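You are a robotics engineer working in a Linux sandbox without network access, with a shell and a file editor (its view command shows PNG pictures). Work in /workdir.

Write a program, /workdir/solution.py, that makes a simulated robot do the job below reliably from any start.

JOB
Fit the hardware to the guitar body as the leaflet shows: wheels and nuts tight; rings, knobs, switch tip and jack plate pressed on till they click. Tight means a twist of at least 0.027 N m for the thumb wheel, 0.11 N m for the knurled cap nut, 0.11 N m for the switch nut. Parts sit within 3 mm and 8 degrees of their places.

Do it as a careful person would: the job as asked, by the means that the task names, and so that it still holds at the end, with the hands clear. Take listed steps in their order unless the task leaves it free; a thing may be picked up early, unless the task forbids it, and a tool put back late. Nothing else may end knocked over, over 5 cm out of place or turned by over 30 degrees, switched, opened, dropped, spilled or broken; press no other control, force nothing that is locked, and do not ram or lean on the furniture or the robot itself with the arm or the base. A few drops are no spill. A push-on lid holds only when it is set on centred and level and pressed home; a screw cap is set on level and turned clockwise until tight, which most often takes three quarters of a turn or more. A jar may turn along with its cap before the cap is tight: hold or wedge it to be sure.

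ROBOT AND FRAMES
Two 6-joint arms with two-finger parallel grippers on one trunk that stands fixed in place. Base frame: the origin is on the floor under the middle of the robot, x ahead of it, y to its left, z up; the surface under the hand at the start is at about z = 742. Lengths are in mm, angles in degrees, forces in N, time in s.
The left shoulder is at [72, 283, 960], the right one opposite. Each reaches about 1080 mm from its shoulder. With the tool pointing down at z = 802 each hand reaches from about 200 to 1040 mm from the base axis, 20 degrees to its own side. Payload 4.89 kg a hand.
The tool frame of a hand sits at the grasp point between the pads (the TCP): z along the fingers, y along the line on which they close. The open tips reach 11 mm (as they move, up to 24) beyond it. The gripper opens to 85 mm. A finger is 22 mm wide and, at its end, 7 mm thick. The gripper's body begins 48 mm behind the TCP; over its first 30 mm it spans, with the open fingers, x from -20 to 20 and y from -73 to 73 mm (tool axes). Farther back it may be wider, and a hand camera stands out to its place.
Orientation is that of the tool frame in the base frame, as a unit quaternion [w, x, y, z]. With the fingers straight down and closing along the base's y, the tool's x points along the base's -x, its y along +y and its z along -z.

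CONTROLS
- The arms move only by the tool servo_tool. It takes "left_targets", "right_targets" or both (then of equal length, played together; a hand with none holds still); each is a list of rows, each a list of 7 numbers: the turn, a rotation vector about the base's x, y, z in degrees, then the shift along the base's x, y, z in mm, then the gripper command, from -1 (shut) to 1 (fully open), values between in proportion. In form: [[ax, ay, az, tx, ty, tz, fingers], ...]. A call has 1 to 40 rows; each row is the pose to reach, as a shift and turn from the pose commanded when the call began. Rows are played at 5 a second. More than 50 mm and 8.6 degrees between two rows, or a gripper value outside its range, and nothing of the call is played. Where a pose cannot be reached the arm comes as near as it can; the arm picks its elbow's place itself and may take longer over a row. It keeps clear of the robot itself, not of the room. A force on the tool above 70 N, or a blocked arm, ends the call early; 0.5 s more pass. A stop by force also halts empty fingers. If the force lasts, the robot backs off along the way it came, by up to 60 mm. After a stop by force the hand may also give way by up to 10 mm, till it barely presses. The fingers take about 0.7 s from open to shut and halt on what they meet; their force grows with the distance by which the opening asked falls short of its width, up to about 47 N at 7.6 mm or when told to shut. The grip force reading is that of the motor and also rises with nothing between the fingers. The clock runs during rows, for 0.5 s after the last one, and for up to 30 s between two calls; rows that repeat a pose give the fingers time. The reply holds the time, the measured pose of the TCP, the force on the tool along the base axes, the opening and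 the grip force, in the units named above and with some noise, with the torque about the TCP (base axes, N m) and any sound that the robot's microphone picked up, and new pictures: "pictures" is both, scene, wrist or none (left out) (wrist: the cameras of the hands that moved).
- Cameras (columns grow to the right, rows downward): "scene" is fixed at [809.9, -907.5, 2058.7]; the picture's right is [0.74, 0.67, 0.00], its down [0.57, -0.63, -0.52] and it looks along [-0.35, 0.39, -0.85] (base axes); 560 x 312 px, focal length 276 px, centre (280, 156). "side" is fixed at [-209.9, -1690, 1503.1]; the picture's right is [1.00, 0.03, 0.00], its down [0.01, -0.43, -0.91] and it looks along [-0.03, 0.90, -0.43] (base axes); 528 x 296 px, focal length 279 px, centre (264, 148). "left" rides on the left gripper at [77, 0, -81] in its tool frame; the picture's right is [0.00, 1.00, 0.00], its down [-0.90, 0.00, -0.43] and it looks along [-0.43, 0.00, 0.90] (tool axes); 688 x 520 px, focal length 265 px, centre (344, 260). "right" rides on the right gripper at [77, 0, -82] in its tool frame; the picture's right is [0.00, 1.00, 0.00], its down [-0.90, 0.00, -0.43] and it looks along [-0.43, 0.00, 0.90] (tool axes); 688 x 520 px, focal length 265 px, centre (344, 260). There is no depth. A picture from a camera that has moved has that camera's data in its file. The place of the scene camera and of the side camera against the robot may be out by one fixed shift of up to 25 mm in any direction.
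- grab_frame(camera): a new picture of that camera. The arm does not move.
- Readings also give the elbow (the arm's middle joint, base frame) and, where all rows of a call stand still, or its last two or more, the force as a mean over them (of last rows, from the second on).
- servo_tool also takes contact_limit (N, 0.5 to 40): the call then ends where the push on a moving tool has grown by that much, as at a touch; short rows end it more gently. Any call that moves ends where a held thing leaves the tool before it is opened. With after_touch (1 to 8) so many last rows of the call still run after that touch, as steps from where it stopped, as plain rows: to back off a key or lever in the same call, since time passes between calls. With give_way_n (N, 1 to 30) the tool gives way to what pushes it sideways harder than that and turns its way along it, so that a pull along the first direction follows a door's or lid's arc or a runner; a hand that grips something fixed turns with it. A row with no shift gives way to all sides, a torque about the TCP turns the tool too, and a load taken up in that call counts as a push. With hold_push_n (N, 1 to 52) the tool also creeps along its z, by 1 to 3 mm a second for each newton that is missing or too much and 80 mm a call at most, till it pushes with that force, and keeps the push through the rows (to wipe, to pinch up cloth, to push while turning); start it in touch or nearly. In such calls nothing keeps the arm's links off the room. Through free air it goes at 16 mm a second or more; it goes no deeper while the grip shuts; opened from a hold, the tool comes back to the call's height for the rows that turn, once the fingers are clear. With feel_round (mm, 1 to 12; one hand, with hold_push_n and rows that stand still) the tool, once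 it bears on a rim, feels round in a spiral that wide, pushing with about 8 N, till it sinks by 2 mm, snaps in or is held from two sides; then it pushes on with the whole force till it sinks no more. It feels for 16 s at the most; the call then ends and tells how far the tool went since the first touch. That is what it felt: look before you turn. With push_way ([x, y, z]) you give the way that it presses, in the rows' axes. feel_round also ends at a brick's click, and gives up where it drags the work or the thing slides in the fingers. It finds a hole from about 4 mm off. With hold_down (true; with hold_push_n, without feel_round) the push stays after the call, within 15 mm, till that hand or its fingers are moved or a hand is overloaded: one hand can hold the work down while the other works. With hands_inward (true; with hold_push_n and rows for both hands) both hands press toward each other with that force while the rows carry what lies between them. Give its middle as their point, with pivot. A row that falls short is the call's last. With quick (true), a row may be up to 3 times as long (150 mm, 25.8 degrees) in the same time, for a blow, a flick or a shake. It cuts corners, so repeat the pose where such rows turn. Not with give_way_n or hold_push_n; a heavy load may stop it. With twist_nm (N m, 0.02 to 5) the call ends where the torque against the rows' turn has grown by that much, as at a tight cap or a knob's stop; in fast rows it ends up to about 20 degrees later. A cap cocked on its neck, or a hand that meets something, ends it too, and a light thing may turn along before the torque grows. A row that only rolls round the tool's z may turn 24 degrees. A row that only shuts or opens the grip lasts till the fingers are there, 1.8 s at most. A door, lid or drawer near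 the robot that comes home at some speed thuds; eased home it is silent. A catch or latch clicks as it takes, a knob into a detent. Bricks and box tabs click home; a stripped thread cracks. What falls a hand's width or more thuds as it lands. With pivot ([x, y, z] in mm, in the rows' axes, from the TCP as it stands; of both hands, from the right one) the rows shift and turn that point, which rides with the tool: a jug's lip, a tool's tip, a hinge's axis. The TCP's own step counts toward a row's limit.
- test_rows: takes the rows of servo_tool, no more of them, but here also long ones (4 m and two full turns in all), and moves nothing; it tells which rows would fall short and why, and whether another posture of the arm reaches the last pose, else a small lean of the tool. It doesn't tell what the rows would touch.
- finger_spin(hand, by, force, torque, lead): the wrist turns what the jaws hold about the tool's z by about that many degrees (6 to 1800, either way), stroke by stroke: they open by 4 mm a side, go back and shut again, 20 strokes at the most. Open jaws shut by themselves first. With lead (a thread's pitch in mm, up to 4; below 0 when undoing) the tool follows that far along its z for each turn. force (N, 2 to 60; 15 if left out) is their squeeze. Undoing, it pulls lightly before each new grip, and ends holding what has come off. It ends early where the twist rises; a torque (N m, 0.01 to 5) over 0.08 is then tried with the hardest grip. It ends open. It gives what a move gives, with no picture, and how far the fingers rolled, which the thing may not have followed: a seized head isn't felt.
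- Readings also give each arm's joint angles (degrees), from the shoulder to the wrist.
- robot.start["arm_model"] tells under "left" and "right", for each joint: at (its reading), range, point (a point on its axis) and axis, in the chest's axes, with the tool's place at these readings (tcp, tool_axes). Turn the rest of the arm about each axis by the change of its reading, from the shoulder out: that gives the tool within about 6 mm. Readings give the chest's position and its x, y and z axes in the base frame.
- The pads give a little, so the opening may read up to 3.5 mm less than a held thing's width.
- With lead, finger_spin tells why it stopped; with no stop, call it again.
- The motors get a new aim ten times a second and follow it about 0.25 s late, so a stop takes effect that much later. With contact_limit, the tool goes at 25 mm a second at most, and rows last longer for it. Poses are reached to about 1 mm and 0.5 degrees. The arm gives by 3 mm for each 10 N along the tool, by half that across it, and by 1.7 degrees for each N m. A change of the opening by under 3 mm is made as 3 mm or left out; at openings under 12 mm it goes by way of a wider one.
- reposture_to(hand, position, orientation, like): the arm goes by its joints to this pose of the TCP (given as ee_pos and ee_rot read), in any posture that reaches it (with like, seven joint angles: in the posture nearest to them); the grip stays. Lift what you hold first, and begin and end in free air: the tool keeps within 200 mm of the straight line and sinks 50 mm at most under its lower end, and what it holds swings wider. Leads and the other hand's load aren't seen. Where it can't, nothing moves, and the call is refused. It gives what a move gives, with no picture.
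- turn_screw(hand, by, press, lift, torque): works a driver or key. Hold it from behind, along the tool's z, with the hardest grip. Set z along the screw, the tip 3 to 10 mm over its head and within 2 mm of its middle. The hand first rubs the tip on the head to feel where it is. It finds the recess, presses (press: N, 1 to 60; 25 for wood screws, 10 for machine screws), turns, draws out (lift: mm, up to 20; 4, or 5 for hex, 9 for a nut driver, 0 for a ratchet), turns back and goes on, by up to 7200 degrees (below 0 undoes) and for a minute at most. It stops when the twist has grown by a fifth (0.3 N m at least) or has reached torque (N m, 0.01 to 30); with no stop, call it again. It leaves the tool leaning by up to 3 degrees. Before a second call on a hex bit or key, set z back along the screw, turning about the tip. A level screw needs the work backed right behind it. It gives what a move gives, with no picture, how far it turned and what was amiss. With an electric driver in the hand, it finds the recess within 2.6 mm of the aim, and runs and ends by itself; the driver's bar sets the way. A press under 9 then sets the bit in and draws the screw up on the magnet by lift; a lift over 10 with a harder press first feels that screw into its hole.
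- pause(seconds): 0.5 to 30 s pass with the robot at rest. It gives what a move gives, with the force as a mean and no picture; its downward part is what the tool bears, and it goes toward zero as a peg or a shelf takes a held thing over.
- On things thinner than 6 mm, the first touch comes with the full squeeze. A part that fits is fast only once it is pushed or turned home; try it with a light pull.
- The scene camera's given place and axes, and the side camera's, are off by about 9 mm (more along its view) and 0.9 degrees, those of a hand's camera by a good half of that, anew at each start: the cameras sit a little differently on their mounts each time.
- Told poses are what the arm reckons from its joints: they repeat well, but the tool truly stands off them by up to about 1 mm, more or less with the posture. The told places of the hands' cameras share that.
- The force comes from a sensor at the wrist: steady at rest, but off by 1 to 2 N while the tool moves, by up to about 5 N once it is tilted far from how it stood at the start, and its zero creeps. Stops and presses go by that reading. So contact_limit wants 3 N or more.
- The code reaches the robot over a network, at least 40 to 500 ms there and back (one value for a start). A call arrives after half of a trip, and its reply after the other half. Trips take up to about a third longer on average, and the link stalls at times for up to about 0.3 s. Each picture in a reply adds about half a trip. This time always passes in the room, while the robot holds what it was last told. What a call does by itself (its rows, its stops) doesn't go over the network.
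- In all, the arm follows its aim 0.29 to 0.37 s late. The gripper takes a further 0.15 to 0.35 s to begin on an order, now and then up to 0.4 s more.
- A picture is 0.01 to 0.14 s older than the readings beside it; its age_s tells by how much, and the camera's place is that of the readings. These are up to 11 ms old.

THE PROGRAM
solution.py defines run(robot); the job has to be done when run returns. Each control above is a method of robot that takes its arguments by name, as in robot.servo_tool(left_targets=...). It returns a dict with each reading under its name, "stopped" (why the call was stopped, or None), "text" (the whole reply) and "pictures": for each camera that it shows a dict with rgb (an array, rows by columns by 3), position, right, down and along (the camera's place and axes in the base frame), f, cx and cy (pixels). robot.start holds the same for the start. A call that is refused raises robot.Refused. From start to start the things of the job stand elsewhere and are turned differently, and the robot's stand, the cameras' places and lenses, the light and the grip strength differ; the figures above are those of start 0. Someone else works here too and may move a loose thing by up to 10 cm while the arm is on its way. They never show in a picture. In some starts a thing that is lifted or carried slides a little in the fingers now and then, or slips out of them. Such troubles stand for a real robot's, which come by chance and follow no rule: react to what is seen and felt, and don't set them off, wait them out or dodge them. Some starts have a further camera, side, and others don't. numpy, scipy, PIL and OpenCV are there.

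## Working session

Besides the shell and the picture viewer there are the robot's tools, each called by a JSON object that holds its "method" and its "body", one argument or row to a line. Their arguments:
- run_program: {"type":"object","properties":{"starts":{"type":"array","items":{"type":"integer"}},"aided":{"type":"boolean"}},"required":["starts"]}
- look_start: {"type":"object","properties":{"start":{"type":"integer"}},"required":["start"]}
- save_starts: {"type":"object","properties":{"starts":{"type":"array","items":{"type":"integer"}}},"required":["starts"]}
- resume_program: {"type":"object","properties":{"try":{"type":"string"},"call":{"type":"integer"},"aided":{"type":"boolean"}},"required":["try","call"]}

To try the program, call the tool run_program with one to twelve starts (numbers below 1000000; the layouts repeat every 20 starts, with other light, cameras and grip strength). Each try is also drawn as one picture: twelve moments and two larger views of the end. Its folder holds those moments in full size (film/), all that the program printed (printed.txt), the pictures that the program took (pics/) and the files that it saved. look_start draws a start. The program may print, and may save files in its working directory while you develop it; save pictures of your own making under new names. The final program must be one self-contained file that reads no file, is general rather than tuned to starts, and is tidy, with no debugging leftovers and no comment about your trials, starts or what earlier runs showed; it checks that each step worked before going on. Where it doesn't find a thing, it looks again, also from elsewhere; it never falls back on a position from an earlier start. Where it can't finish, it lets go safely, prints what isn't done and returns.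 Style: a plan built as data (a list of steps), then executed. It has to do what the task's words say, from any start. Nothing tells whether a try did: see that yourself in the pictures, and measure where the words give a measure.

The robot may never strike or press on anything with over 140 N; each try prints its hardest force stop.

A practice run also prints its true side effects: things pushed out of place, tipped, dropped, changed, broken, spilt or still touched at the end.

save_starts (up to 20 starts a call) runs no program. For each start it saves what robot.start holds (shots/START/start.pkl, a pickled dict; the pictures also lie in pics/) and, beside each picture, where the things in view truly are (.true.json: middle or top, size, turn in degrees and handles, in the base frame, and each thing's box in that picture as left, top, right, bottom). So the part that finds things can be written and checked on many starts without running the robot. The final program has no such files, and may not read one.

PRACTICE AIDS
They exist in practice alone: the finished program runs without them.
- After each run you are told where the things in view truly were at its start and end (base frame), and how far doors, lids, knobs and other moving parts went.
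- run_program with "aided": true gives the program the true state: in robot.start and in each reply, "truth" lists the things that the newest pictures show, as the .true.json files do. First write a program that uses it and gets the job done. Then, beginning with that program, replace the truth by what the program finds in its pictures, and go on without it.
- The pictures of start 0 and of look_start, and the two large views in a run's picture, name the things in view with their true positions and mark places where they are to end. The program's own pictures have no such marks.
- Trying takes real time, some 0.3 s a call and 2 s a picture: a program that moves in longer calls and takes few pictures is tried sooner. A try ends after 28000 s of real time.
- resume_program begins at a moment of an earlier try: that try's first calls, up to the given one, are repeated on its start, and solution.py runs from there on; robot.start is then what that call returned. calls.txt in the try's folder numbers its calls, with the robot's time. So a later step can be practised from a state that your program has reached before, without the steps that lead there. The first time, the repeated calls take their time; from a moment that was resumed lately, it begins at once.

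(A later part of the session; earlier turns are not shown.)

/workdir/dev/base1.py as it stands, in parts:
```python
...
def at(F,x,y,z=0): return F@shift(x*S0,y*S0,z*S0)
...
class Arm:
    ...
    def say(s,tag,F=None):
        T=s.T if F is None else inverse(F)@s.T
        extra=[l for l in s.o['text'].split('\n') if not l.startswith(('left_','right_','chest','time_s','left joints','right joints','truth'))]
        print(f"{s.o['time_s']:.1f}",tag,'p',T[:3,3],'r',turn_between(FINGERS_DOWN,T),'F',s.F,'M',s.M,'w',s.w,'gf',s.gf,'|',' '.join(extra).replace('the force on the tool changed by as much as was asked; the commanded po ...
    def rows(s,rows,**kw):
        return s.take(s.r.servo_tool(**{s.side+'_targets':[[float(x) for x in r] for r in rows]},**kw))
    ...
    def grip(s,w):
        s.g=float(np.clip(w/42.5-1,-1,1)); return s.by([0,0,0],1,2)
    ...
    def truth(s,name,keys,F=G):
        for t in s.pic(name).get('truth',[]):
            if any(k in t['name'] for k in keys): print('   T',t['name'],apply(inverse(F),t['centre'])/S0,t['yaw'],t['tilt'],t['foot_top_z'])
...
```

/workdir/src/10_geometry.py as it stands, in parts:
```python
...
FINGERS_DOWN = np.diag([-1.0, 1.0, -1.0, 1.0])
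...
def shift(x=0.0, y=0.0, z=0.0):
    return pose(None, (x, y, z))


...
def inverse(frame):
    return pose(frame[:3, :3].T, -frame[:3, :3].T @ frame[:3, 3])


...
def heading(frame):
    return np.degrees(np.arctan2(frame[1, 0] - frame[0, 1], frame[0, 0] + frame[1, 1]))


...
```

```bash
cd /workdir; for d in runs/009*; do echo $d; sed 's/  */ /g; s/the commanded pose.*//; s/ gf [0-9.]*//' $d/log.txt | grep -v -- "-86.0 0 \[762" | cut -c1-230; done
```

```text
runs/009_start20
27.6 tail down p [-0.26 -0.31 3.79] r [-0.35 -0.1 0. ] F [-0.2 0.2 0.2] M [-0.02 0.01 0.03] w 17.2 | stopped in row 20 (left hand): TOUCH
29.7 push p [-0.27 -0.51 3.59] r [-0.24 -0.22 0. ] F [-0.4 0.5 5.2] M [-0.02 0.23 0. ] w 17.2 | 
62.5 cap down p [ 0.27 0.21 16.43] r [ 0.01 0.16 160.01] F [-0.6 -0.1 0.1] M [-0.01 0.04 0.02] w 14.7 | stopped in row 5 (right hand): TOUCH
64.6 push p [ 0.27 0.21 16.43] r [ 0.01 0.16 160.01] F [-1.5 -1. 6.5] M [-0.05 0.11 0.02] w 14.7 | 
70.9 stroke 16 p [ 0.18 0.41 15.23] r [ 0.01 0.46 -147.66] F [-3.3 0.9 4.3] M [0.02 0.07 0.03] w 14.7 | right hand out of reach, approached as far as the arm can: row 14 (row 14: joint 6 at its end (1 is at the shoulder); short by
79.2 regrip 26 p [ 0.6 -0.82 12.93] r [ -0.02 -0.49 159.9 ] F [0.5 2.4 0.3] M [0.07 0.02 0. ] w 14.3 | 
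84.1 stroke 18 p [ 1.39 0.54 12.13] r [ 0.19 1.07 -148.27] F [-0.9 7.6 0.1] M [ 0.01 -0.14 0. ] w 14.3 | right hand out of reach, approached as far as the arm can: row 14 (row 14: joint 6 at its end (1 is at the shoulder); short b
92.5 regrip 29 p [ 1.56 -1.48 12.23] r [ -0.36 -0.97 160.46] F [ 1.1 3. -0.2] M [0.07 0.01 0.01] w 14.7 | 
97.5 stroke 16 p [ 2.34 -1.83 11.23] r [ 0.34 1.07 -148.38] F [ 1. 6.8 -0.2] M [-0.09 -0.15 0.01] w 14.7 | right hand out of reach, approached as far as the arm can: row 14 (row 14: joint 6 at its end (1 is at the shoulder); short
105.9 regrip 27 p [ 1.66 -3.19 11.13] r [ -0.19 -0.97 160.35] F [ 0.3 0.9 -0.4] M [-0.1 0.05 -0.03] w 14.7 | 
118.1 stroke 46 p [ 1.97 -3.01 9.93] r [ 0.05 1.54 -148.52] F [-1.4 7.9 -0.2] M [-0.02 -0.1 -0.02] w 14.3 | right hand out of reach, approached as far as the arm can: row 36 (row 36: joint 6 at its end (1 is at the shoulder); shor
126.2 regrip 57 p [ 2.39 -4.33 10.43] r [ -0.37 -1.29 160.23] F [ 0.8 2.5 -0.2] M [ 0.09 -0.04 0. ] w 14.7 | 
132.3 stroke 22 p [ 0.6 -4.02 9.93] r [-0.69 0.02 27.92] F [-0.2 1.2 0.4] M [-0.01 0.02 -0.01] w 14.7 | stopped in row 16 (right hand): the torque grew by the amount asked; 
140.1 regrip 32 p [ 0.45 -3.21 10.13] r [ -0.52 -1.12 160.12] F [ 0.7 2.9 -0.1] M [0. 0.03 0. ] w 14.7 | 
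 T knurled cap nut [-38.89 133.26 19.27] 152.0 0 [808.0, 823.0]
156:0.01 152:0.03 148:0.02 144:0.00 140:0.01 136:0.03 132:0.03 128:0.01
 T knurled cap nut [-38.89 133.26 19.27] 121.0 0 [808.0, 822.0]
124:-0.01 120:0.02 116:0.02 112:0.00 108:0.01 104:0.02 100:0.01 96:-0.02
 T knurled cap nut [-38.96 132.22 19.27] 90.0 0 [808.0, 822.0]
92:0.02 88:0.00 84:0.03 80:0.00 76:0.00 72:0.01 68:0.03 64:0.00
 T knurled cap nut [-39.99 132.29 19.27] 59.0 0 [808.0, 822.0]
60:0.01 56:-0.01 52:-0.03 48:-0.01 44:-0.02 40:0.01 36:0.00 32:0.00
 T knurled cap nut [-40.06 131.25 19.27] 30.0 0 [808.0, 822.0]
28:-0.02 24:0.01 20:-0.02 16:-0.02 12:0.01 8:-0.02 4:-0.01 0:-0.03
 T knurled cap nut [-41.09 131.32 19.27] 1.0 0 [808.0, 822.0]
runs/009_start40
26.8 washer down p [-0.1 -0.02 1.71] r [ 0.11 -0.23 0. ] F [0.2 0. 0.7] M [0. 0.04 0. ] w 32.7 | stopped in row 27 (right hand): TOUCH
29.0 push p [ 0. -0.03 1.61] r [-0.01 -0.23 0. ] F [-1.6 -0.8 9. ] M [-0.05 0.16 0. ] w 32.7 | 
62.1 nut down p [-0.29 0.09 8.2 ] r [ 0.48 -0.18 159.9 ] F [-1.2 0.4 -0.3] M [-0.02 -0.01 0. ] w 18.4 | stopped in row 19 (right hand): TOUCH
64.2 push p [-0.28 0.19 8.1 ] r [ 0.32 -0.17 159.9 ] F [-2.5 -0.4 6.5] M [-0.04 0.05 0. ] w 18.4 | 
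67.0 stroke 4 p [-0.39 0.09 8.1 ] r [ 0.27 -0.43 124.14] F [-0.6 0.4 1.3] M [-0.07 0. 0.01] w 18.4 | stopped in row 3 (right hand): the torque grew by the amount asked; 
74.7 regrip 11 p [-0.39 0.09 8.1 ] r [ 0.31 -0.33 159.9 ] F [-0.3 0.3 0. ] M [-0.06 -0.05 0.01] w 18.4 | 
 T switch nut [-79. -78.13 10.98] 39.0 0 [804.0, 809.0]
156:0.01 152:0.02 148:0.03 144:0.02 140:-0.01 136:0.01 132:0.03 128:0.00
 T switch nut [-79. -78.13 9.95] 7.0 0 [804.0, 809.0]
124:0.01 120:0.01 116:0.03 112:0.03 108:0.00 104:0.02 100:0.01 96:0.01
 T switch nut [-79. -78.13 9.95] -25.0 0 [803.0, 809.0]
92:0.03 88:0.00 84:0.00 80:0.02 76:0.03 72:0.01 68:0.01 64:0.04
 T switch nut [-79. -78.13 9.95] -57.0 0 [803.0, 809.0]
60:0.02 56:0.01 52:0.02 48:0.02 44:0.02 40:0.02 36:0.00 32:0.02
 T switch nut [-79. -78.13 9.95] -89.0 0 [803.0, 809.0]
28:0.02 24:0.03 20:0.02 16:0.01 12:0.01 8:0.02 4:0.01 0:0.02
runs/009_start60
23.8 wheel down p [-0.42 0.94 4.86] r [ -0.18 -0.48 160.01] F [-0.6 0.6 -0.1] M [-0.05 0.05 0.01] w 16.3 | stopped in row 16 (right hand): TOUCH
25.7 push p [-0.42 0.94 4.76] r [ -0.34 -0.48 160.01] F [-1.9 2.2 7.3] M [-0.11 0.1 0.01] w 16.3 | 
31.5 stroke 13 p [-0.44 0.64 4.26] r [ 0.18 0.78 -152.95] F [-4.3 1.8 6.3] M [-0.06 0.07 0.01] w 16.3 | right hand out of reach, approached as far as the arm can: row 14 (row 14: joint 6 at its end (1 is at the shoulder); short by
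39.0 regrip 22 p [0.73 0.17 1.36] r [ -0.34 -0.48 160.35] F [0.5 3.1 0.4] M [ 0.02 0.01 -0.01] w 15.6 | 
45.6 stroke 21 p [-1.03 0.88 0.76] r [-0.22 0.24 -7.1 ] F [-0.4 -0.2 0.4] M [ 0.06 -0.01 -0.01] w 15.6 | stopped in row 20 (right hand): the torque grew by the amount asked; 
52.8 regrip 29 p [-0.93 0.87 0.96] r [ -0.65 0.02 160.01] F [0.1 1.6 1.2] M [-0.04 -0.05 0. ] w 16.0 | 
 T thumb wheel [37.66 95.29 5.8 ] -40.0 0 [800.0, 805.0]
156:0.00 152:0.00 148:0.01 144:0.00 140:0.01 136:0.00 132:0.02 128:0.00
 T thumb wheel [37.66 95.29 5.8 ] -73.0 0 [800.0, 805.0]
124:-0.01 120:0.00 116:0.01 112:0.01 108:0.02 104:0.02 100:0.01 96:0.03
 T thumb wheel [37.59 94.25 5.8 ] -108.0 0 [800.0, 805.0]
92:0.02 88:0.03 84:0.01 80:0.04 76:0.02 72:0.03 68:0.03 64:0.03
 T thumb wheel [36.56 94.31 5.8 ] -144.0 1 [800.0, 805.0]
60:0.03 56:0.02 52:0.04 48:0.09 44:0.04 40:0.06 36:0.06 32:0.04
 T thumb wheel [36.56 94.31 5.8 ] -178.0 0 [800.0, 805.0]
28:0.07 24:0.09 20:0.08 16:0.07 12:0.08 8:0.09 4:0.08 0:0.06
 T thumb wheel [36.56 94.31 5.8 ] 150.0 0 [800.0, 804.0]
```

```bash
cd /workdir
cat > dev/e8.py <<'E'
def roll(A,a,n,dz=0,hold=0,**kw):
    return A.rows([[0,0,-a*min(k,n)/n,0,0,dz*min(k,n)/n,A.g] for k in range(1,n+1+hold)],**kw)
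def run(robot):
    A=Arm(robot,'right'); Q2=at(G,-37,95)@shift(z=24)
    A.grip(0); A.say('grip',Q2); out=[]; key='wheel'
    for i in range(32):
        roll(A,2 if i<16 else 5,1,0,2); out.append(f"{heading(inverse(Q2)@A.T@FINGERS_DOWN):.0f}:{A.M[2]:.2f}")
        if 'heard' in A.o['text']: A.say('!',Q2); print(A.o['heard'])
        if i%8==7: print(*out); out=[]; A.truth('a',[key])
    A.say('end',Q2)
    print([robot.pause(seconds=1)['right_moment'][2] for i in range(6)])
E
cat src/10_geometry.py dev/base1.py dev/e8.py > solution.py
```

```text
(no output)
```

{"method": "resume_program", "body": {
  "try": "006_start0",
  "call": 58,
  "aided": true
}}

```text
start 0: the program ran to its end; ended at 224 s after 43 calls; force stops 0; side effects: gt wheel is still touched; picture: runs/010_start0/film.png
truly, at the start (base frame, mm): white pickup middle [871.0, 343.0, 755.0], turned 14.0 degrees; black pickup middle [569.0, 362.0, 769.0], turned -46.0 degrees; wide silver pickup middle [482.0, 201.0, 762.0], turned -6.0 degrees; guitar bridge middle [602.0, 256.0, 768.0], turned 4.0 degrees; tailpiece middle [552.0, 253.0, 769.0], turned 4.0 degrees; switch washer middle [587.0, -412.0, 763.0], turned -86.0 degrees; narrow pickup ring middle [792.0, 328.0, 765.0], turned 4.0 degrees; narrow pickup ring middle [734.0, 325.0, 765.0], turned 4.0 degrees; wide pickup ring middle [668.0, 321.0, 765.0], turned 4.0 degrees; thumb wheel middle [579.0, -287.0, 765.0], turned -86.0 degrees; knurled cap nut middle [641.0, -283.0, 770.0], turned -86.0 degrees; thumb wheel middle [583.0, -350.0, 765.0], turned -86.0 degrees; knurled cap nut middle [645.0, -346.0, 770.0], turned -86.0 degrees; black knob middle [704.0, -279.0, 770.0], turned -86.0 degrees; black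 knob middle [708.0, -342.0, 770.0], turned -86.0 degrees; cream knob middle [767.0, -275.0, 770.0], turned -86.0 degrees
truly, at the end (base frame, mm): white pickup middle [871.0, 343.0, 755.0], turned 14.0 degrees; black pickup middle [569.0, 362.0, 769.0], turned -46.0 degrees; wide silver pickup middle [482.0, 201.0, 762.0], turned -6.0 degrees; guitar bridge middle [602.0, 256.0, 768.0], turned 4.0 degrees; tailpiece middle [552.0, 253.0, 769.0], turned 4.0 degrees; narrow pickup ring middle [792.0, 328.0, 765.0], turned 4.0 degrees; narrow pickup ring middle [734.0, 325.0, 765.0], turned 4.0 degrees; wide pickup ring middle [668.0, 321.0, 765.0], turned 4.0 degrees; thumb wheel middle [643.0, 46.0, 801.0], turned 58.0 degrees; jack plate middle [881.0, -329.0, 751.0], turned 55.0 degrees; guitar body middle [684.0, -43.0, 787.0], turned -86.0 degrees; large work board middle [684.0, -39.0, 757.0], turned -86.0 degrees; folded red t-shirt middle [414.0, 576.0, 771.0], turned -85.0 degrees; folded red t-shirt middle [431.0, 583.0, 751.0], turned -88.0 degrees; body hardware leaflet middle [937.0, -23.0, 938.0], turned -86.0 degrees
164.3 grip p [-0.63 -0.33  3.2 ] r [ 0.94  0.66 14.51] F [-0.3 -0.1  0. ] M [ 0.1  -0.05  0.05] w 16.0 gf 47.0 | 
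13:0.33 11:0.33 9:0.33 7:0.31 5:0.30 3:0.27 1:0.23 -1:0.21
   T thumb wheel [-37.13  94.73   4.77] 57.0 0 [799.0, 804.0]
-3:0.19 -5:0.16 -7:0.12 -9:0.09 -11:0.07 -13:0.01 -15:0.09 -17:0.15
   T thumb wheel [-37.13  94.73   4.77] 58.0 0 [799.0, 804.0]
-22:0.31 -27:0.36 -32:0.26 -37:0.19 -42:0.11 -47:0.06 -52:0.14 -57:0.28
   T thumb wheel [-37.13  94.73   4.77] 57.0 0 [799.0, 804.0]
-62:0.33 -67:0.30 -72:0.23 -77:0.15 -82:0.07 -87:0.07 -92:0.23 -97:0.30
   T thumb wheel [-37.13  94.73   4.77] 57.0 0 [799.0, 804.0]
213.2 end p [-0.6   0.17  3.1 ] r [  0.89  -0.42 -96.87] F [ 0.3 -0.6 -0.2] M [0.13 0.09 0.3 ] w 16.0 gf 46.4 | 
[0.15, 0.16, 0.15, 0.16, 0.15, 0.16]
```

```bash
cd /workdir && ls && cat src/10_geometry.py && ls dev runs shots
```

```text
dev
pics
runs
shots
solution.py
src
start0
"""Fits the hardware to the guitar body in the order of the leaflet.

Things are found by laying the edges of simple solid models on the hand cameras' pictures.
Lengths are in mm and angles in degrees; a pose is a 4 x 4 matrix.
"""
import itertools
from collections import namedtuple

import cv2
import numpy as np
from scipy.interpolate import CubicSpline
from scipy.spatial.transform import Rotation

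# ---------------------------------------------------------------- poses

X, Y, Z = np.eye(3)
FINGERS_DOWN = np.diag([-1.0, 1.0, -1.0, 1.0])


def pose(rotation=None, position=(0, 0, 0)):
    out = np.eye(4)
    if rotation is not None:
        out[:3, :3] = rotation
    out[:3, 3] = position
    return out


def shift(x=0.0, y=0.0, z=0.0):
    return pose(None, (x, y, z))


def turn(vector):
    """The pose that turns about a rotation vector."""
    return pose(cv2.Rodrigues(np.radians(np.asarray(vector, float)))[0])


def turn_between(start, end):
    return Rotation.from_matrix(end[:3, :3] @ start[:3, :3].T).as_rotvec(degrees=True)


def nudged(start, move=(0, 0, 0), spin=(0, 0, 0)):
    """The pose moved along, and turned in its place about, the outer frame's axes."""
    return pose(turn(spin)[:3, :3] @ start[:3, :3], start[:3, 3] + move)


def inverse(frame):
    return pose(frame[:3, :3].T, -frame[:3, :3].T @ frame[:3, 3])


def apply(frame, points):
    return np.asarray(points) @ frame[:3, :3].T + frame[:3, 3]


def length(vectors):
    return np.sqrt(np.sum(np.square(vectors), axis=-1))


def unit(vectors):
    return vectors / np.maximum(length(vectors), 1e-9)[..., None]


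def angle(a, b):
    return np.degrees(np.arccos(np.clip(unit(a) @ unit(b), -1, 1)))


def heading(frame):
    return np.degrees(np.arctan2(frame[1, 0] - frame[0, 1], frame[0, 0] + frame[1, 1]))


def lean(frame):
    return angle(frame[:3, 2], Z)


# ---------------------------------------------------------------- solid models

class Prism(namedtuple('Prism', 'half_x half_y corner low high x y hollow')):
    """A rounded rectangle drawn out along z: a block, a cylinder, or a hole of that form."""

    def distance(self, points):
        """About how far the points lie outside (below zero: inside)."""
        dx = np.abs(points[..., 0] - self.x) - (self.half_x - self.corner)
        dy = np.abs(points[..., 1] - self.y) - (self.half_y - self.corner)
        side = (np.sqrt(np.maximum(dx, 0) ** 2 + np.maximum(dy, 0) ** 2)
                + np.minimum(np.maximum(dx, dy), 0) - self.corner)
        return np.maximum(side, np.maximum(self.low - points[..., 2], points[..., 2] - self.high))

    def rim(self, spacing):
        """Points round the cross-section, and the outward normals there."""
        core = np.array([self.half_x, self.half_y]) - self.corner
        points, normals = [], []
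        signs = np.array([(1, 1), (-1, 1), (-1, -1), (1, -1), (1, 1)])
        for k in range(4):
            count = max(int(round(self.corner * np.pi / 2 / spacing)), 1 if core.max() > 0 else 3)
            around = (k + (np.arange(count) + 0.5) / count) * np.pi / 2
            out = np.c_[np.cos(around), np.sin(around)]
            points.append(core * signs[k] + self.corner * out)
            normals.append(out)
            side = core * (signs[k + 1] - signs[k])
            count = int(round(length(side) / spacing))
            out = (signs[k] + signs[k + 1]) / 2
            points.append(core * signs[k] + self.corner * out + np.outer(np.arange(count) + 0.5, side) / max(count, 1))
            normals.append(np.tile(out, (count, 1)))
        return np.vstack(points) + (self.x, self.y), np.vstack(normals)

    def flanks(self, eye, spacing):
        """Points on the two upright lines along which the prism is seen edge-on."""
        core = np.array([self.half_x, self.half_y]) - self.corner
        eye = eye[:2] - (self.x, self.y)
        count = int((self.high - self.low) / spacing)
        heights = self.low + (np.arange(count) + 0.5) / max(count, 1) * (self.high - self.low)
        lines = [np.empty((0, 3))]
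        for sx, sy in itertools.product((1, -1), repeat=2):
            towards = eye - core * (sx, sy)
            reach = np.hypot(*towards)
            if count and reach > self.corner + 1:
                for way in (1, -1):
                    around = np.arctan2(towards[1], towards[0]) + way * np.arccos(self.corner / reach)
                    out = np.array([np.cos(around), np.sin(around)])
                    if out[0] * sx >= 0 and out[1] * sy >= 0:
                        foot = core * (sx, sy) + self.corner * out + (self.x, self.y)
                        lines.append(np.c_[np.tile(foot, (count, 1)), heights])
        return np.vstack(lines)


def block(size_x, size_y, corner, low, high, x=0.0, y=0.0, hollow=False):
    return Prism(size_x / 2, size_y / 2, min(corner, size_x / 2, size_y / 2), low, high, x, y, hollow)


def disc(diameter, low, high, x=0.0, y=0.0, hollow=False):
    return block(diameter, diameter, diameter, low, high, x, y, hollow)


class Solid:
    """Prisms less the hollow ones, with the edges that a camera sees of them."""

    def __init__(self, prisms, scale=1.0, spacing=1.5):
        self.prisms = [Prism(*(scale * v for v in p[:7]), p.hollow) for p in prisms]
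        self.filled = [p for p in self.prisms if not p.hollow]
        self.spacing = spacing
        points, tangents, normals, facing = [], [], [], []
        for prism in self.prisms:
            rim, out = prism.rim(spacing)
            flat = np.zeros(len(rim))
            for height, way in ((prism.low, -1), (prism.high, 1)):
                points.append(np.c_[rim, flat + height])
                tangents.append(np.c_[-out[:, 1], out[:, 0], flat])
                normals.append(np.c_[out, flat] * (-1 if prism.hollow else 1))
                facing.append(flat + way)
        self.points, self.tangents, self.normals, self.facing = map(
            np.concatenate, (points, tangents, normals, facing))
        self.middle = (self.points.min(0) + self.points.max(0)) / 2
        self.radius = length(self.points - self.middle).max()

    def distance(self, points):
        out = np.min([p.distance(points) for p in self.filled], axis=0)
        for prism in self.prisms:
            if prism.hollow:
                out = np.maximum(out, -prism.distance(points))
        return out

    def hides(self, points, eye):
        """Which of the points the solid hides from the eye, all in its own frame."""
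        rays = unit(eye - points)
        along = np.sum((self.middle - points) * rays, axis=1)
        near = length(points + np.maximum(along, 0)[:, None] * rays - self.middle) < self.radius
        steps = np.maximum(along[near] - self.radius, 0)[:, None] + 2 * self.radius * np.linspace(0.14, 1, 16) ** 2
        hidden = np.zeros(len(points), bool)
        hidden[near] = (self.distance(points[near, None] + steps[..., None] * rays[near, None]) < -0.12).any(1)
        return hidden

    def edges(self, eye):
        """Points on the edges in sight, their tangents, and which of them lie on the outline."""
        towards = eye - self.points
        wall = np.sum(towards * self.normals, axis=1) > 0
        face = towards[:, 2] * self.facing > 0
        keep = wall | face
        flanks = np.vstack([p.flanks(eye, self.spacing) for p in self.filled])
        points = np.vstack([self.points[keep], flanks])
        tangents = np.vstack([self.tangents[keep], np.tile(Z, (len(flanks), 1))])
        outline = np.r_[(wall ^ face)[keep], np.ones(len(flanks), bool)]
        keep = ~self.hides(points, eye)
        return points[keep], tangents[keep], outline[keep]

dev:
ba0.py
base0.py
base1.py
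e1.py
e2.py
e3.py
e4.py
e5.py
e6.py
e7.py
e8.py
geo0.py
m0.npy
me1.py
me2.py
meas.py
mont.py
o0.py

runs:
002_start0
003_start0
005_start0
006_start0
007_start0
008_start0
008_start1
008_start2
009_start20
009_start40
009_start60
010_start0

shots:
0
1
10
1003
1010
11
12
13
14
15
16
17
18
19
2
20
21
23
24
3
4
40
43
5
6
7
8
9
```

```bash
cd /workdir && cat dev/base1.py dev/e8.py dev/geo0.py dev/meas.py dev/mont.py
```

```text
import pickle,time
np.set_printoptions(precision=2,suppress=True,linewidth=160)
S0=.965
G=shift(684,-43,796.4)@turn(Z*3.55)@shift(.42,-.05,0)
B=shift(684,-39,755.9)@turn(Z*3.58)
def at(F,x,y,z=0): return F@shift(x*S0,y*S0,z*S0)
def tipz(w): return 24.1-57.15+np.sqrt(57.15**2-(w/2-5.3)**2)
class Arm:
    def __init__(s,robot,side):
        s.r=robot; s.side=side; s.take(robot.start); s.g=min(1,s.w/42.5-1) if s.gf<3 else -1
    def take(s,o):
        q=o[s.side+'_ee_rot']; s.T=pose(Rotation.from_quat([*q[1:],q[0]]).as_matrix(),o[s.side+'_ee_pos']); s.o=o
        s.F=np.array(o[s.side+'_force']); s.M=np.array(o[s.side+'_moment']); s.w=o[s.side+'_gripper_width']; s.gf=o[s.side+'_grip_force']; return o
    def say(s,tag,F=None):
        T=s.T if F is None else inverse(F)@s.T
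        extra=[l for l in s.o['text'].split('\n') if not l.startswith(('left_','right_','chest','time_s','left joints','right joints','truth'))]
        print(f"{s.o['time_s']:.1f}",tag,'p',T[:3,3],'r',turn_between(FINGERS_DOWN,T),'F',s.F,'M',s.M,'w',s.w,'gf',s.gf,'|',' '.join(extra).replace('the force on the tool changed by as much as was asked; the commanded pose now lies on the row\'s line, as far along as the tool got','TOUCH'))
    def rows(s,rows,**kw):
        return s.take(s.r.servo_tool(**{s.side+'_targets':[[float(x) for x in r] for r in rows]},**kw))
    def go(s,T=None,w=None,step=45,astep=8,hold=0,**kw):
        T=s.T if T is None else T
        if w is not None: s.g=float(np.clip(w/42.5-1,-1,1))
        d=T[:3,3]-s.T[:3,3]; rv=turn_between(s.T,T)
        n=max(1,int(np.ceil(max(length(d)/step,length(rv)/astep))))
        return s.rows([[*(rv*min(k,n)/n),*(d*min(k,n)/n),s.g] for k in range(1,n+1+hold)],**kw)
    def fine(s,T,**kw):
        s.go(T,hold=1,**kw)
        for i in range(3):
            if length(T[:3,3]-s.T[:3,3])<.25: break
            s.go(T,hold=1)
    def by(s,d,n=1,hold=0,**kw):
        return s.rows([[0,0,0,*(np.array(d)*min(k,n)/n),s.g] for k in range(1,n+1+hold)],**kw)
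    def grip(s,w):
        s.g=float(np.clip(w/42.5-1,-1,1)); return s.by([0,0,0],1,2)
    def pic(s,name):
        o=s.r.grab_frame(camera=s.side); o['width']=s.w
        pickle.dump(o,open(name+'.pkl','wb'))
        return o
    def over(s,T,z=880,**kw):
        if s.T[2,3]<z-1: s.go(shift(z=z-s.T[2,3])@s.T,step=25)
        s.go(shift(z=z-T[2,3])@T,**kw)
    def truth(s,name,keys,F=G):
        for t in s.pic(name).get('truth',[]):
            if any(k in t['name'] for k in keys): print('   T',t['name'],apply(inverse(F),t['centre'])/S0,t['yaw'],t['tilt'],t['foot_top_z'])
def tool(P,tip,w,yaw=0):
    return P@shift(z=tip+tipz(w))@turn(Z*yaw)@FINGERS_DOWN
def roll(A,a,n,dz=0,hold=0,**kw):
    return A.rows([[0,0,-a*min(k,n)/n,0,0,dz*min(k,n)/n,A.g] for k in range(1,n+1+hold)],**kw)
def run(robot):
    A=Arm(robot,'right'); Q2=at(G,-37,95)@shift(z=24)
    A.grip(0); A.say('grip',Q2); out=[]; key='wheel'
    for i in range(32):
        roll(A,2 if i<16 else 5,1,0,2); out.append(f"{heading(inverse(Q2)@A.T@FINGERS_DOWN):.0f}:{A.M[2]:.2f}")
        if 'heard' in A.o['text']: A.say('!',Q2); print(A.o['heard'])
        if i%8==7: print(*out); out=[]; A.truth('a',[key])
    A.say('end',Q2)
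    print([robot.pause(seconds=1)['right_moment'][2] for i in range(6)])
import numpy as np, cv2, pickle, glob
from scipy.spatial.transform import Rotation as Rot
from scipy.optimize import least_squares
np.set_printoptions(precision=2,suppress=True,linewidth=160)
def q2R(q): return Rot.from_quat([q[1],q[2],q[3],q[0]]).as_matrix()
def Rz(a): return Rot.from_euler('z',a,degrees=True).as_matrix()
MR=Rot.from_euler('zyx',[90,-25.5,0],degrees=True).as_matrix()
MP={'left':np.array([77.3,0.25,-82.6]),'right':np.array([78.25,0,-80.6])}
def load(f):
    o=pickle.load(open(f,'rb')); side=list(o['pictures'])[0]; p=o['pictures'][side]
    Rc=np.array([p['right'],p['down'],p['along']]).T
    U,_,Vt=np.linalg.svd(Rc); Rc=U@Vt
    tR=Rc@MR.T; tp=np.array(p['position'])-tR@MP[side]
    return dict(side=side,rgb=p['rgb'],C=np.array(p['position'],float),R=Rc,f=p['f'],c=np.array([p['cx'],p['cy']])-0.5,tp=tp,tR=tR,name=f.split('/')[-1][:-4])
def mount(v,m):
    v['C']=v['tp']+v['tR']@(MP[v['side']]+m[:3]); v['R']=v['tR']@Rot.from_rotvec(m[3:6],degrees=True).as_matrix()@MR
def proj(v,P):
    q=(P-v['C'])@v['R']; return q[...,:2]/np.maximum(q[...,2:],1)*v['f']+v['c']
def rays(v,uv):
    return np.c_[(uv-v['c'])/v['f'],np.ones(len(uv))]@v['R'].T
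def onz(v,uv,z):
    d=rays(v,uv); return v['C']+d*((z-v['C'][2])/d[:,2])[:,None]
FM=np.ones((520,688),np.uint8)
for sg in (1,-1):
    cv2.fillPoly(FM,[np.array([(344+sg*x,y) for x,y in [(92,290),(140,290),(215,385),(290,385),(350,430),(350,530),(-10,530),(-10,430),(110,430),(85,340)]])],0)
def ortho(v,O,R,xr,yr,z,res):
    X,Y=np.meshgrid(np.arange(xr[1],xr[0],-res),np.arange(yr[1],yr[0],-res),indexing='ij')
    P=np.stack([X,Y,X*0+z],-1)@R.T+O
    uv=proj(v,P).astype(np.float32)
    return cv2.remap(v['rgb'],uv,None,cv2.INTER_CUBIC),cv2.remap(FM,uv,None,cv2.INTER_NEAREST),uv
# offline measuring of shape parameters from calibrated views
import sys; sys.path.insert(0,'/workdir/dev')
from geo0 import *
exec(open('/workdir/src/10_geometry.py').read())
x=np.load('/workdir/dev/m0.npy')
def loadall(pat):
    V={v['name']:v for v in [load(f) for f in sorted(glob.glob(pat))]}
    for v in V.values():
        mount(v,x[:6] if v['side']=='right' else x[6:12]); v['f']=265.6
        v['im']=cv2.GaussianBlur(v['rgb'].astype(np.float32),(0,0),0.6)
    return V
def search(v,P,T,sig):
    uv=proj(v,P); t=proj(v,P+T*.1)-uv; L=length(t)*10; t=unit(t); n=np.c_[-t[:,1],t[:,0]]
    ok=(uv[:,0]>5)&(uv[:,0]<682)&(uv[:,1]>5)&(uv[:,1]<514)&(((P-v['C'])@v['R'])[:,2]>20)
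    ok[ok]=FM[uv[ok,1].astype(int),uv[ok,0].astype(int)]>0
    s=np.arange(-np.ceil(2.5*sig)-1,np.ceil(2.5*sig)+1.1,.5)
    pr=sum(cv2.remap(v['im'],(uv[:,None]+n[:,None]*s[None,:,None]+t[:,None]*k).astype(np.float32),None,cv2.INTER_LINEAR) for k in (-1,0,1))/3
    g=length(pr[:,2:]-pr[:,:-2]); s=s[1:-1]
    pk=(g[:,1:-1]>=g[:,2:])&(g[:,1:-1]>g[:,:-2])
    off=s[1:-1]+.25*(g[:,:-2]-g[:,2:])/np.minimum(g[:,:-2]+g[:,2:]-2*g[:,1:-1],-1e-6)*pk
    gg=g[:,1:-1]; w=pk*gg**2/(gg**2+12**2)*np.exp(-.5*(off/sig)**2)
    W=w.sum(1); d=(w*off).sum(1)/np.maximum(W,1e-9)
    return uv,n,d,W/(W+.3)*ok*np.minimum(L,2),ok
def normal_at(S,P,T,eye):
    return unit(np.cross(T,P-eye))
def fitshape(V,F,make,p0,free,maxd=230,sigs=(3,2,2,1.5,1,1,.8,.8)):
    p=np.array(p0,float)
    from scipy.spatial import cKDTree
    for sig in sigs:
        S=Solid(make(*p),spacing=.7); Ss=[]
        for k in free:
            q=p.copy(); q[k]+=.05; Ss.append(Solid(make(*q),spacing=.7))
        A=[];B=[];used=[]
        for v in V.values():
            eye=apply(inverse(F),v['C'])
            if length(eye-S.middle)>maxd: continue
            P,T,o=S.edges(eye)
            uv,n,d,w,ok=search(v,apply(F,P),T@F[:3,:3].T,sig)
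            if ok.mean()<.7: continue
            used.append(v); J=[]
            for S2 in Ss:
                fl=np.vstack([q.flanks(eye,.7) for q in S2.filled])
                P2=np.vstack([S2.points,fl]); T2=np.vstack([S2.tangents,np.tile(Z,(len(fl),1))])
                i=cKDTree(np.c_[P2,T2]).query(np.c_[P,T])[1]
                Tm=unit(T+T2[i]); D=P2[i]-P; D-=Tm*np.sum(D*Tm,1)[:,None]
                J.append(np.sum((proj(v,apply(F,P+D))-uv)*n,1)/.05)
            A.append(np.array(J).T*np.sqrt(w)[:,None]); B.append(d*np.sqrt(w))
        A=np.vstack(A);B=np.concatenate(B)
        p[free]+=np.linalg.solve(A.T@A+3*np.eye(len(free)),A.T@B)
    return p,sorted(used,key=lambda v:length(v['C']-apply(F,S.middle))),Solid(make(*p),spacing=1.)
def tile(v,F,S,size=200):
    P,T,o=S.edges(apply(inverse(F),v['C'])); uv=proj(v,apply(F,P))
    c=(uv.min(0)+uv.max(0))/2; k=size/(np.ptp(uv,axis=0).max()*1.3)
    M=np.array([[k,0,size/2-k*c[0]],[0,k,size/2-k*c[1]]]); M=-M; M[:,2]+=size
    im=cv2.warpAffine(v['rgb'],M,(size,size),flags=cv2.INTER_CUBIC)
    for q in uv@M[:,:2].T+M[:,2]: cv2.circle(im,(int(q[0]*16),int(q[1]*16)),10,(255,0,0),-1,cv2.LINE_AA,4)
    return im
def sheet(rows,f='/tmp/a.png'):
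    rows=[np.hstack(r) for r in rows]; W=max(r.shape[1] for r in rows)
    cv2.imwrite(f,np.vstack([np.pad(r,((0,0),(0,W-r.shape[1]),(0,0))) for r in rows])[...,::-1])
#!/usr/bin/env python3
# mont.py out cols scale rot crop files...   (file may be .pkl; file@l,t,r,b for own crop)
import sys,pickle
from PIL import Image, ImageDraw
out,cols,scale,rot,crop0=sys.argv[1],int(sys.argv[2]),float(sys.argv[3]),int(sys.argv[4]),sys.argv[5]
ims=[]
for f in sys.argv[6:]:
    crop=crop0
    if '@' in f: f,crop=f.split('@')
    if f.endswith('.pkl'): im=Image.fromarray(list(pickle.load(open(f,'rb'))['pictures'].values())[0]['rgb'])
    else: im=Image.open(f).convert('RGB')
    if crop!='-': im=im.crop(tuple(map(int,crop.split(','))))
    im=im.rotate(rot,expand=True); im=im.resize((int(im.width*scale),int(im.height*scale)),Image.LANCZOS)
    ImageDraw.Draw(im).text((3,3),f.split('/')[-1][:-4],fill=(255,255,0))
    ims.append(im)
w,h=max(i.width for i in ims),max(i.height for i in ims)
M=Image.new('RGB',(w*cols,h*((len(ims)+cols-1)//cols)))
for i,im in enumerate(ims): M.paste(im,(w*(i%cols),h*(i//cols)))
M.save(out)
```

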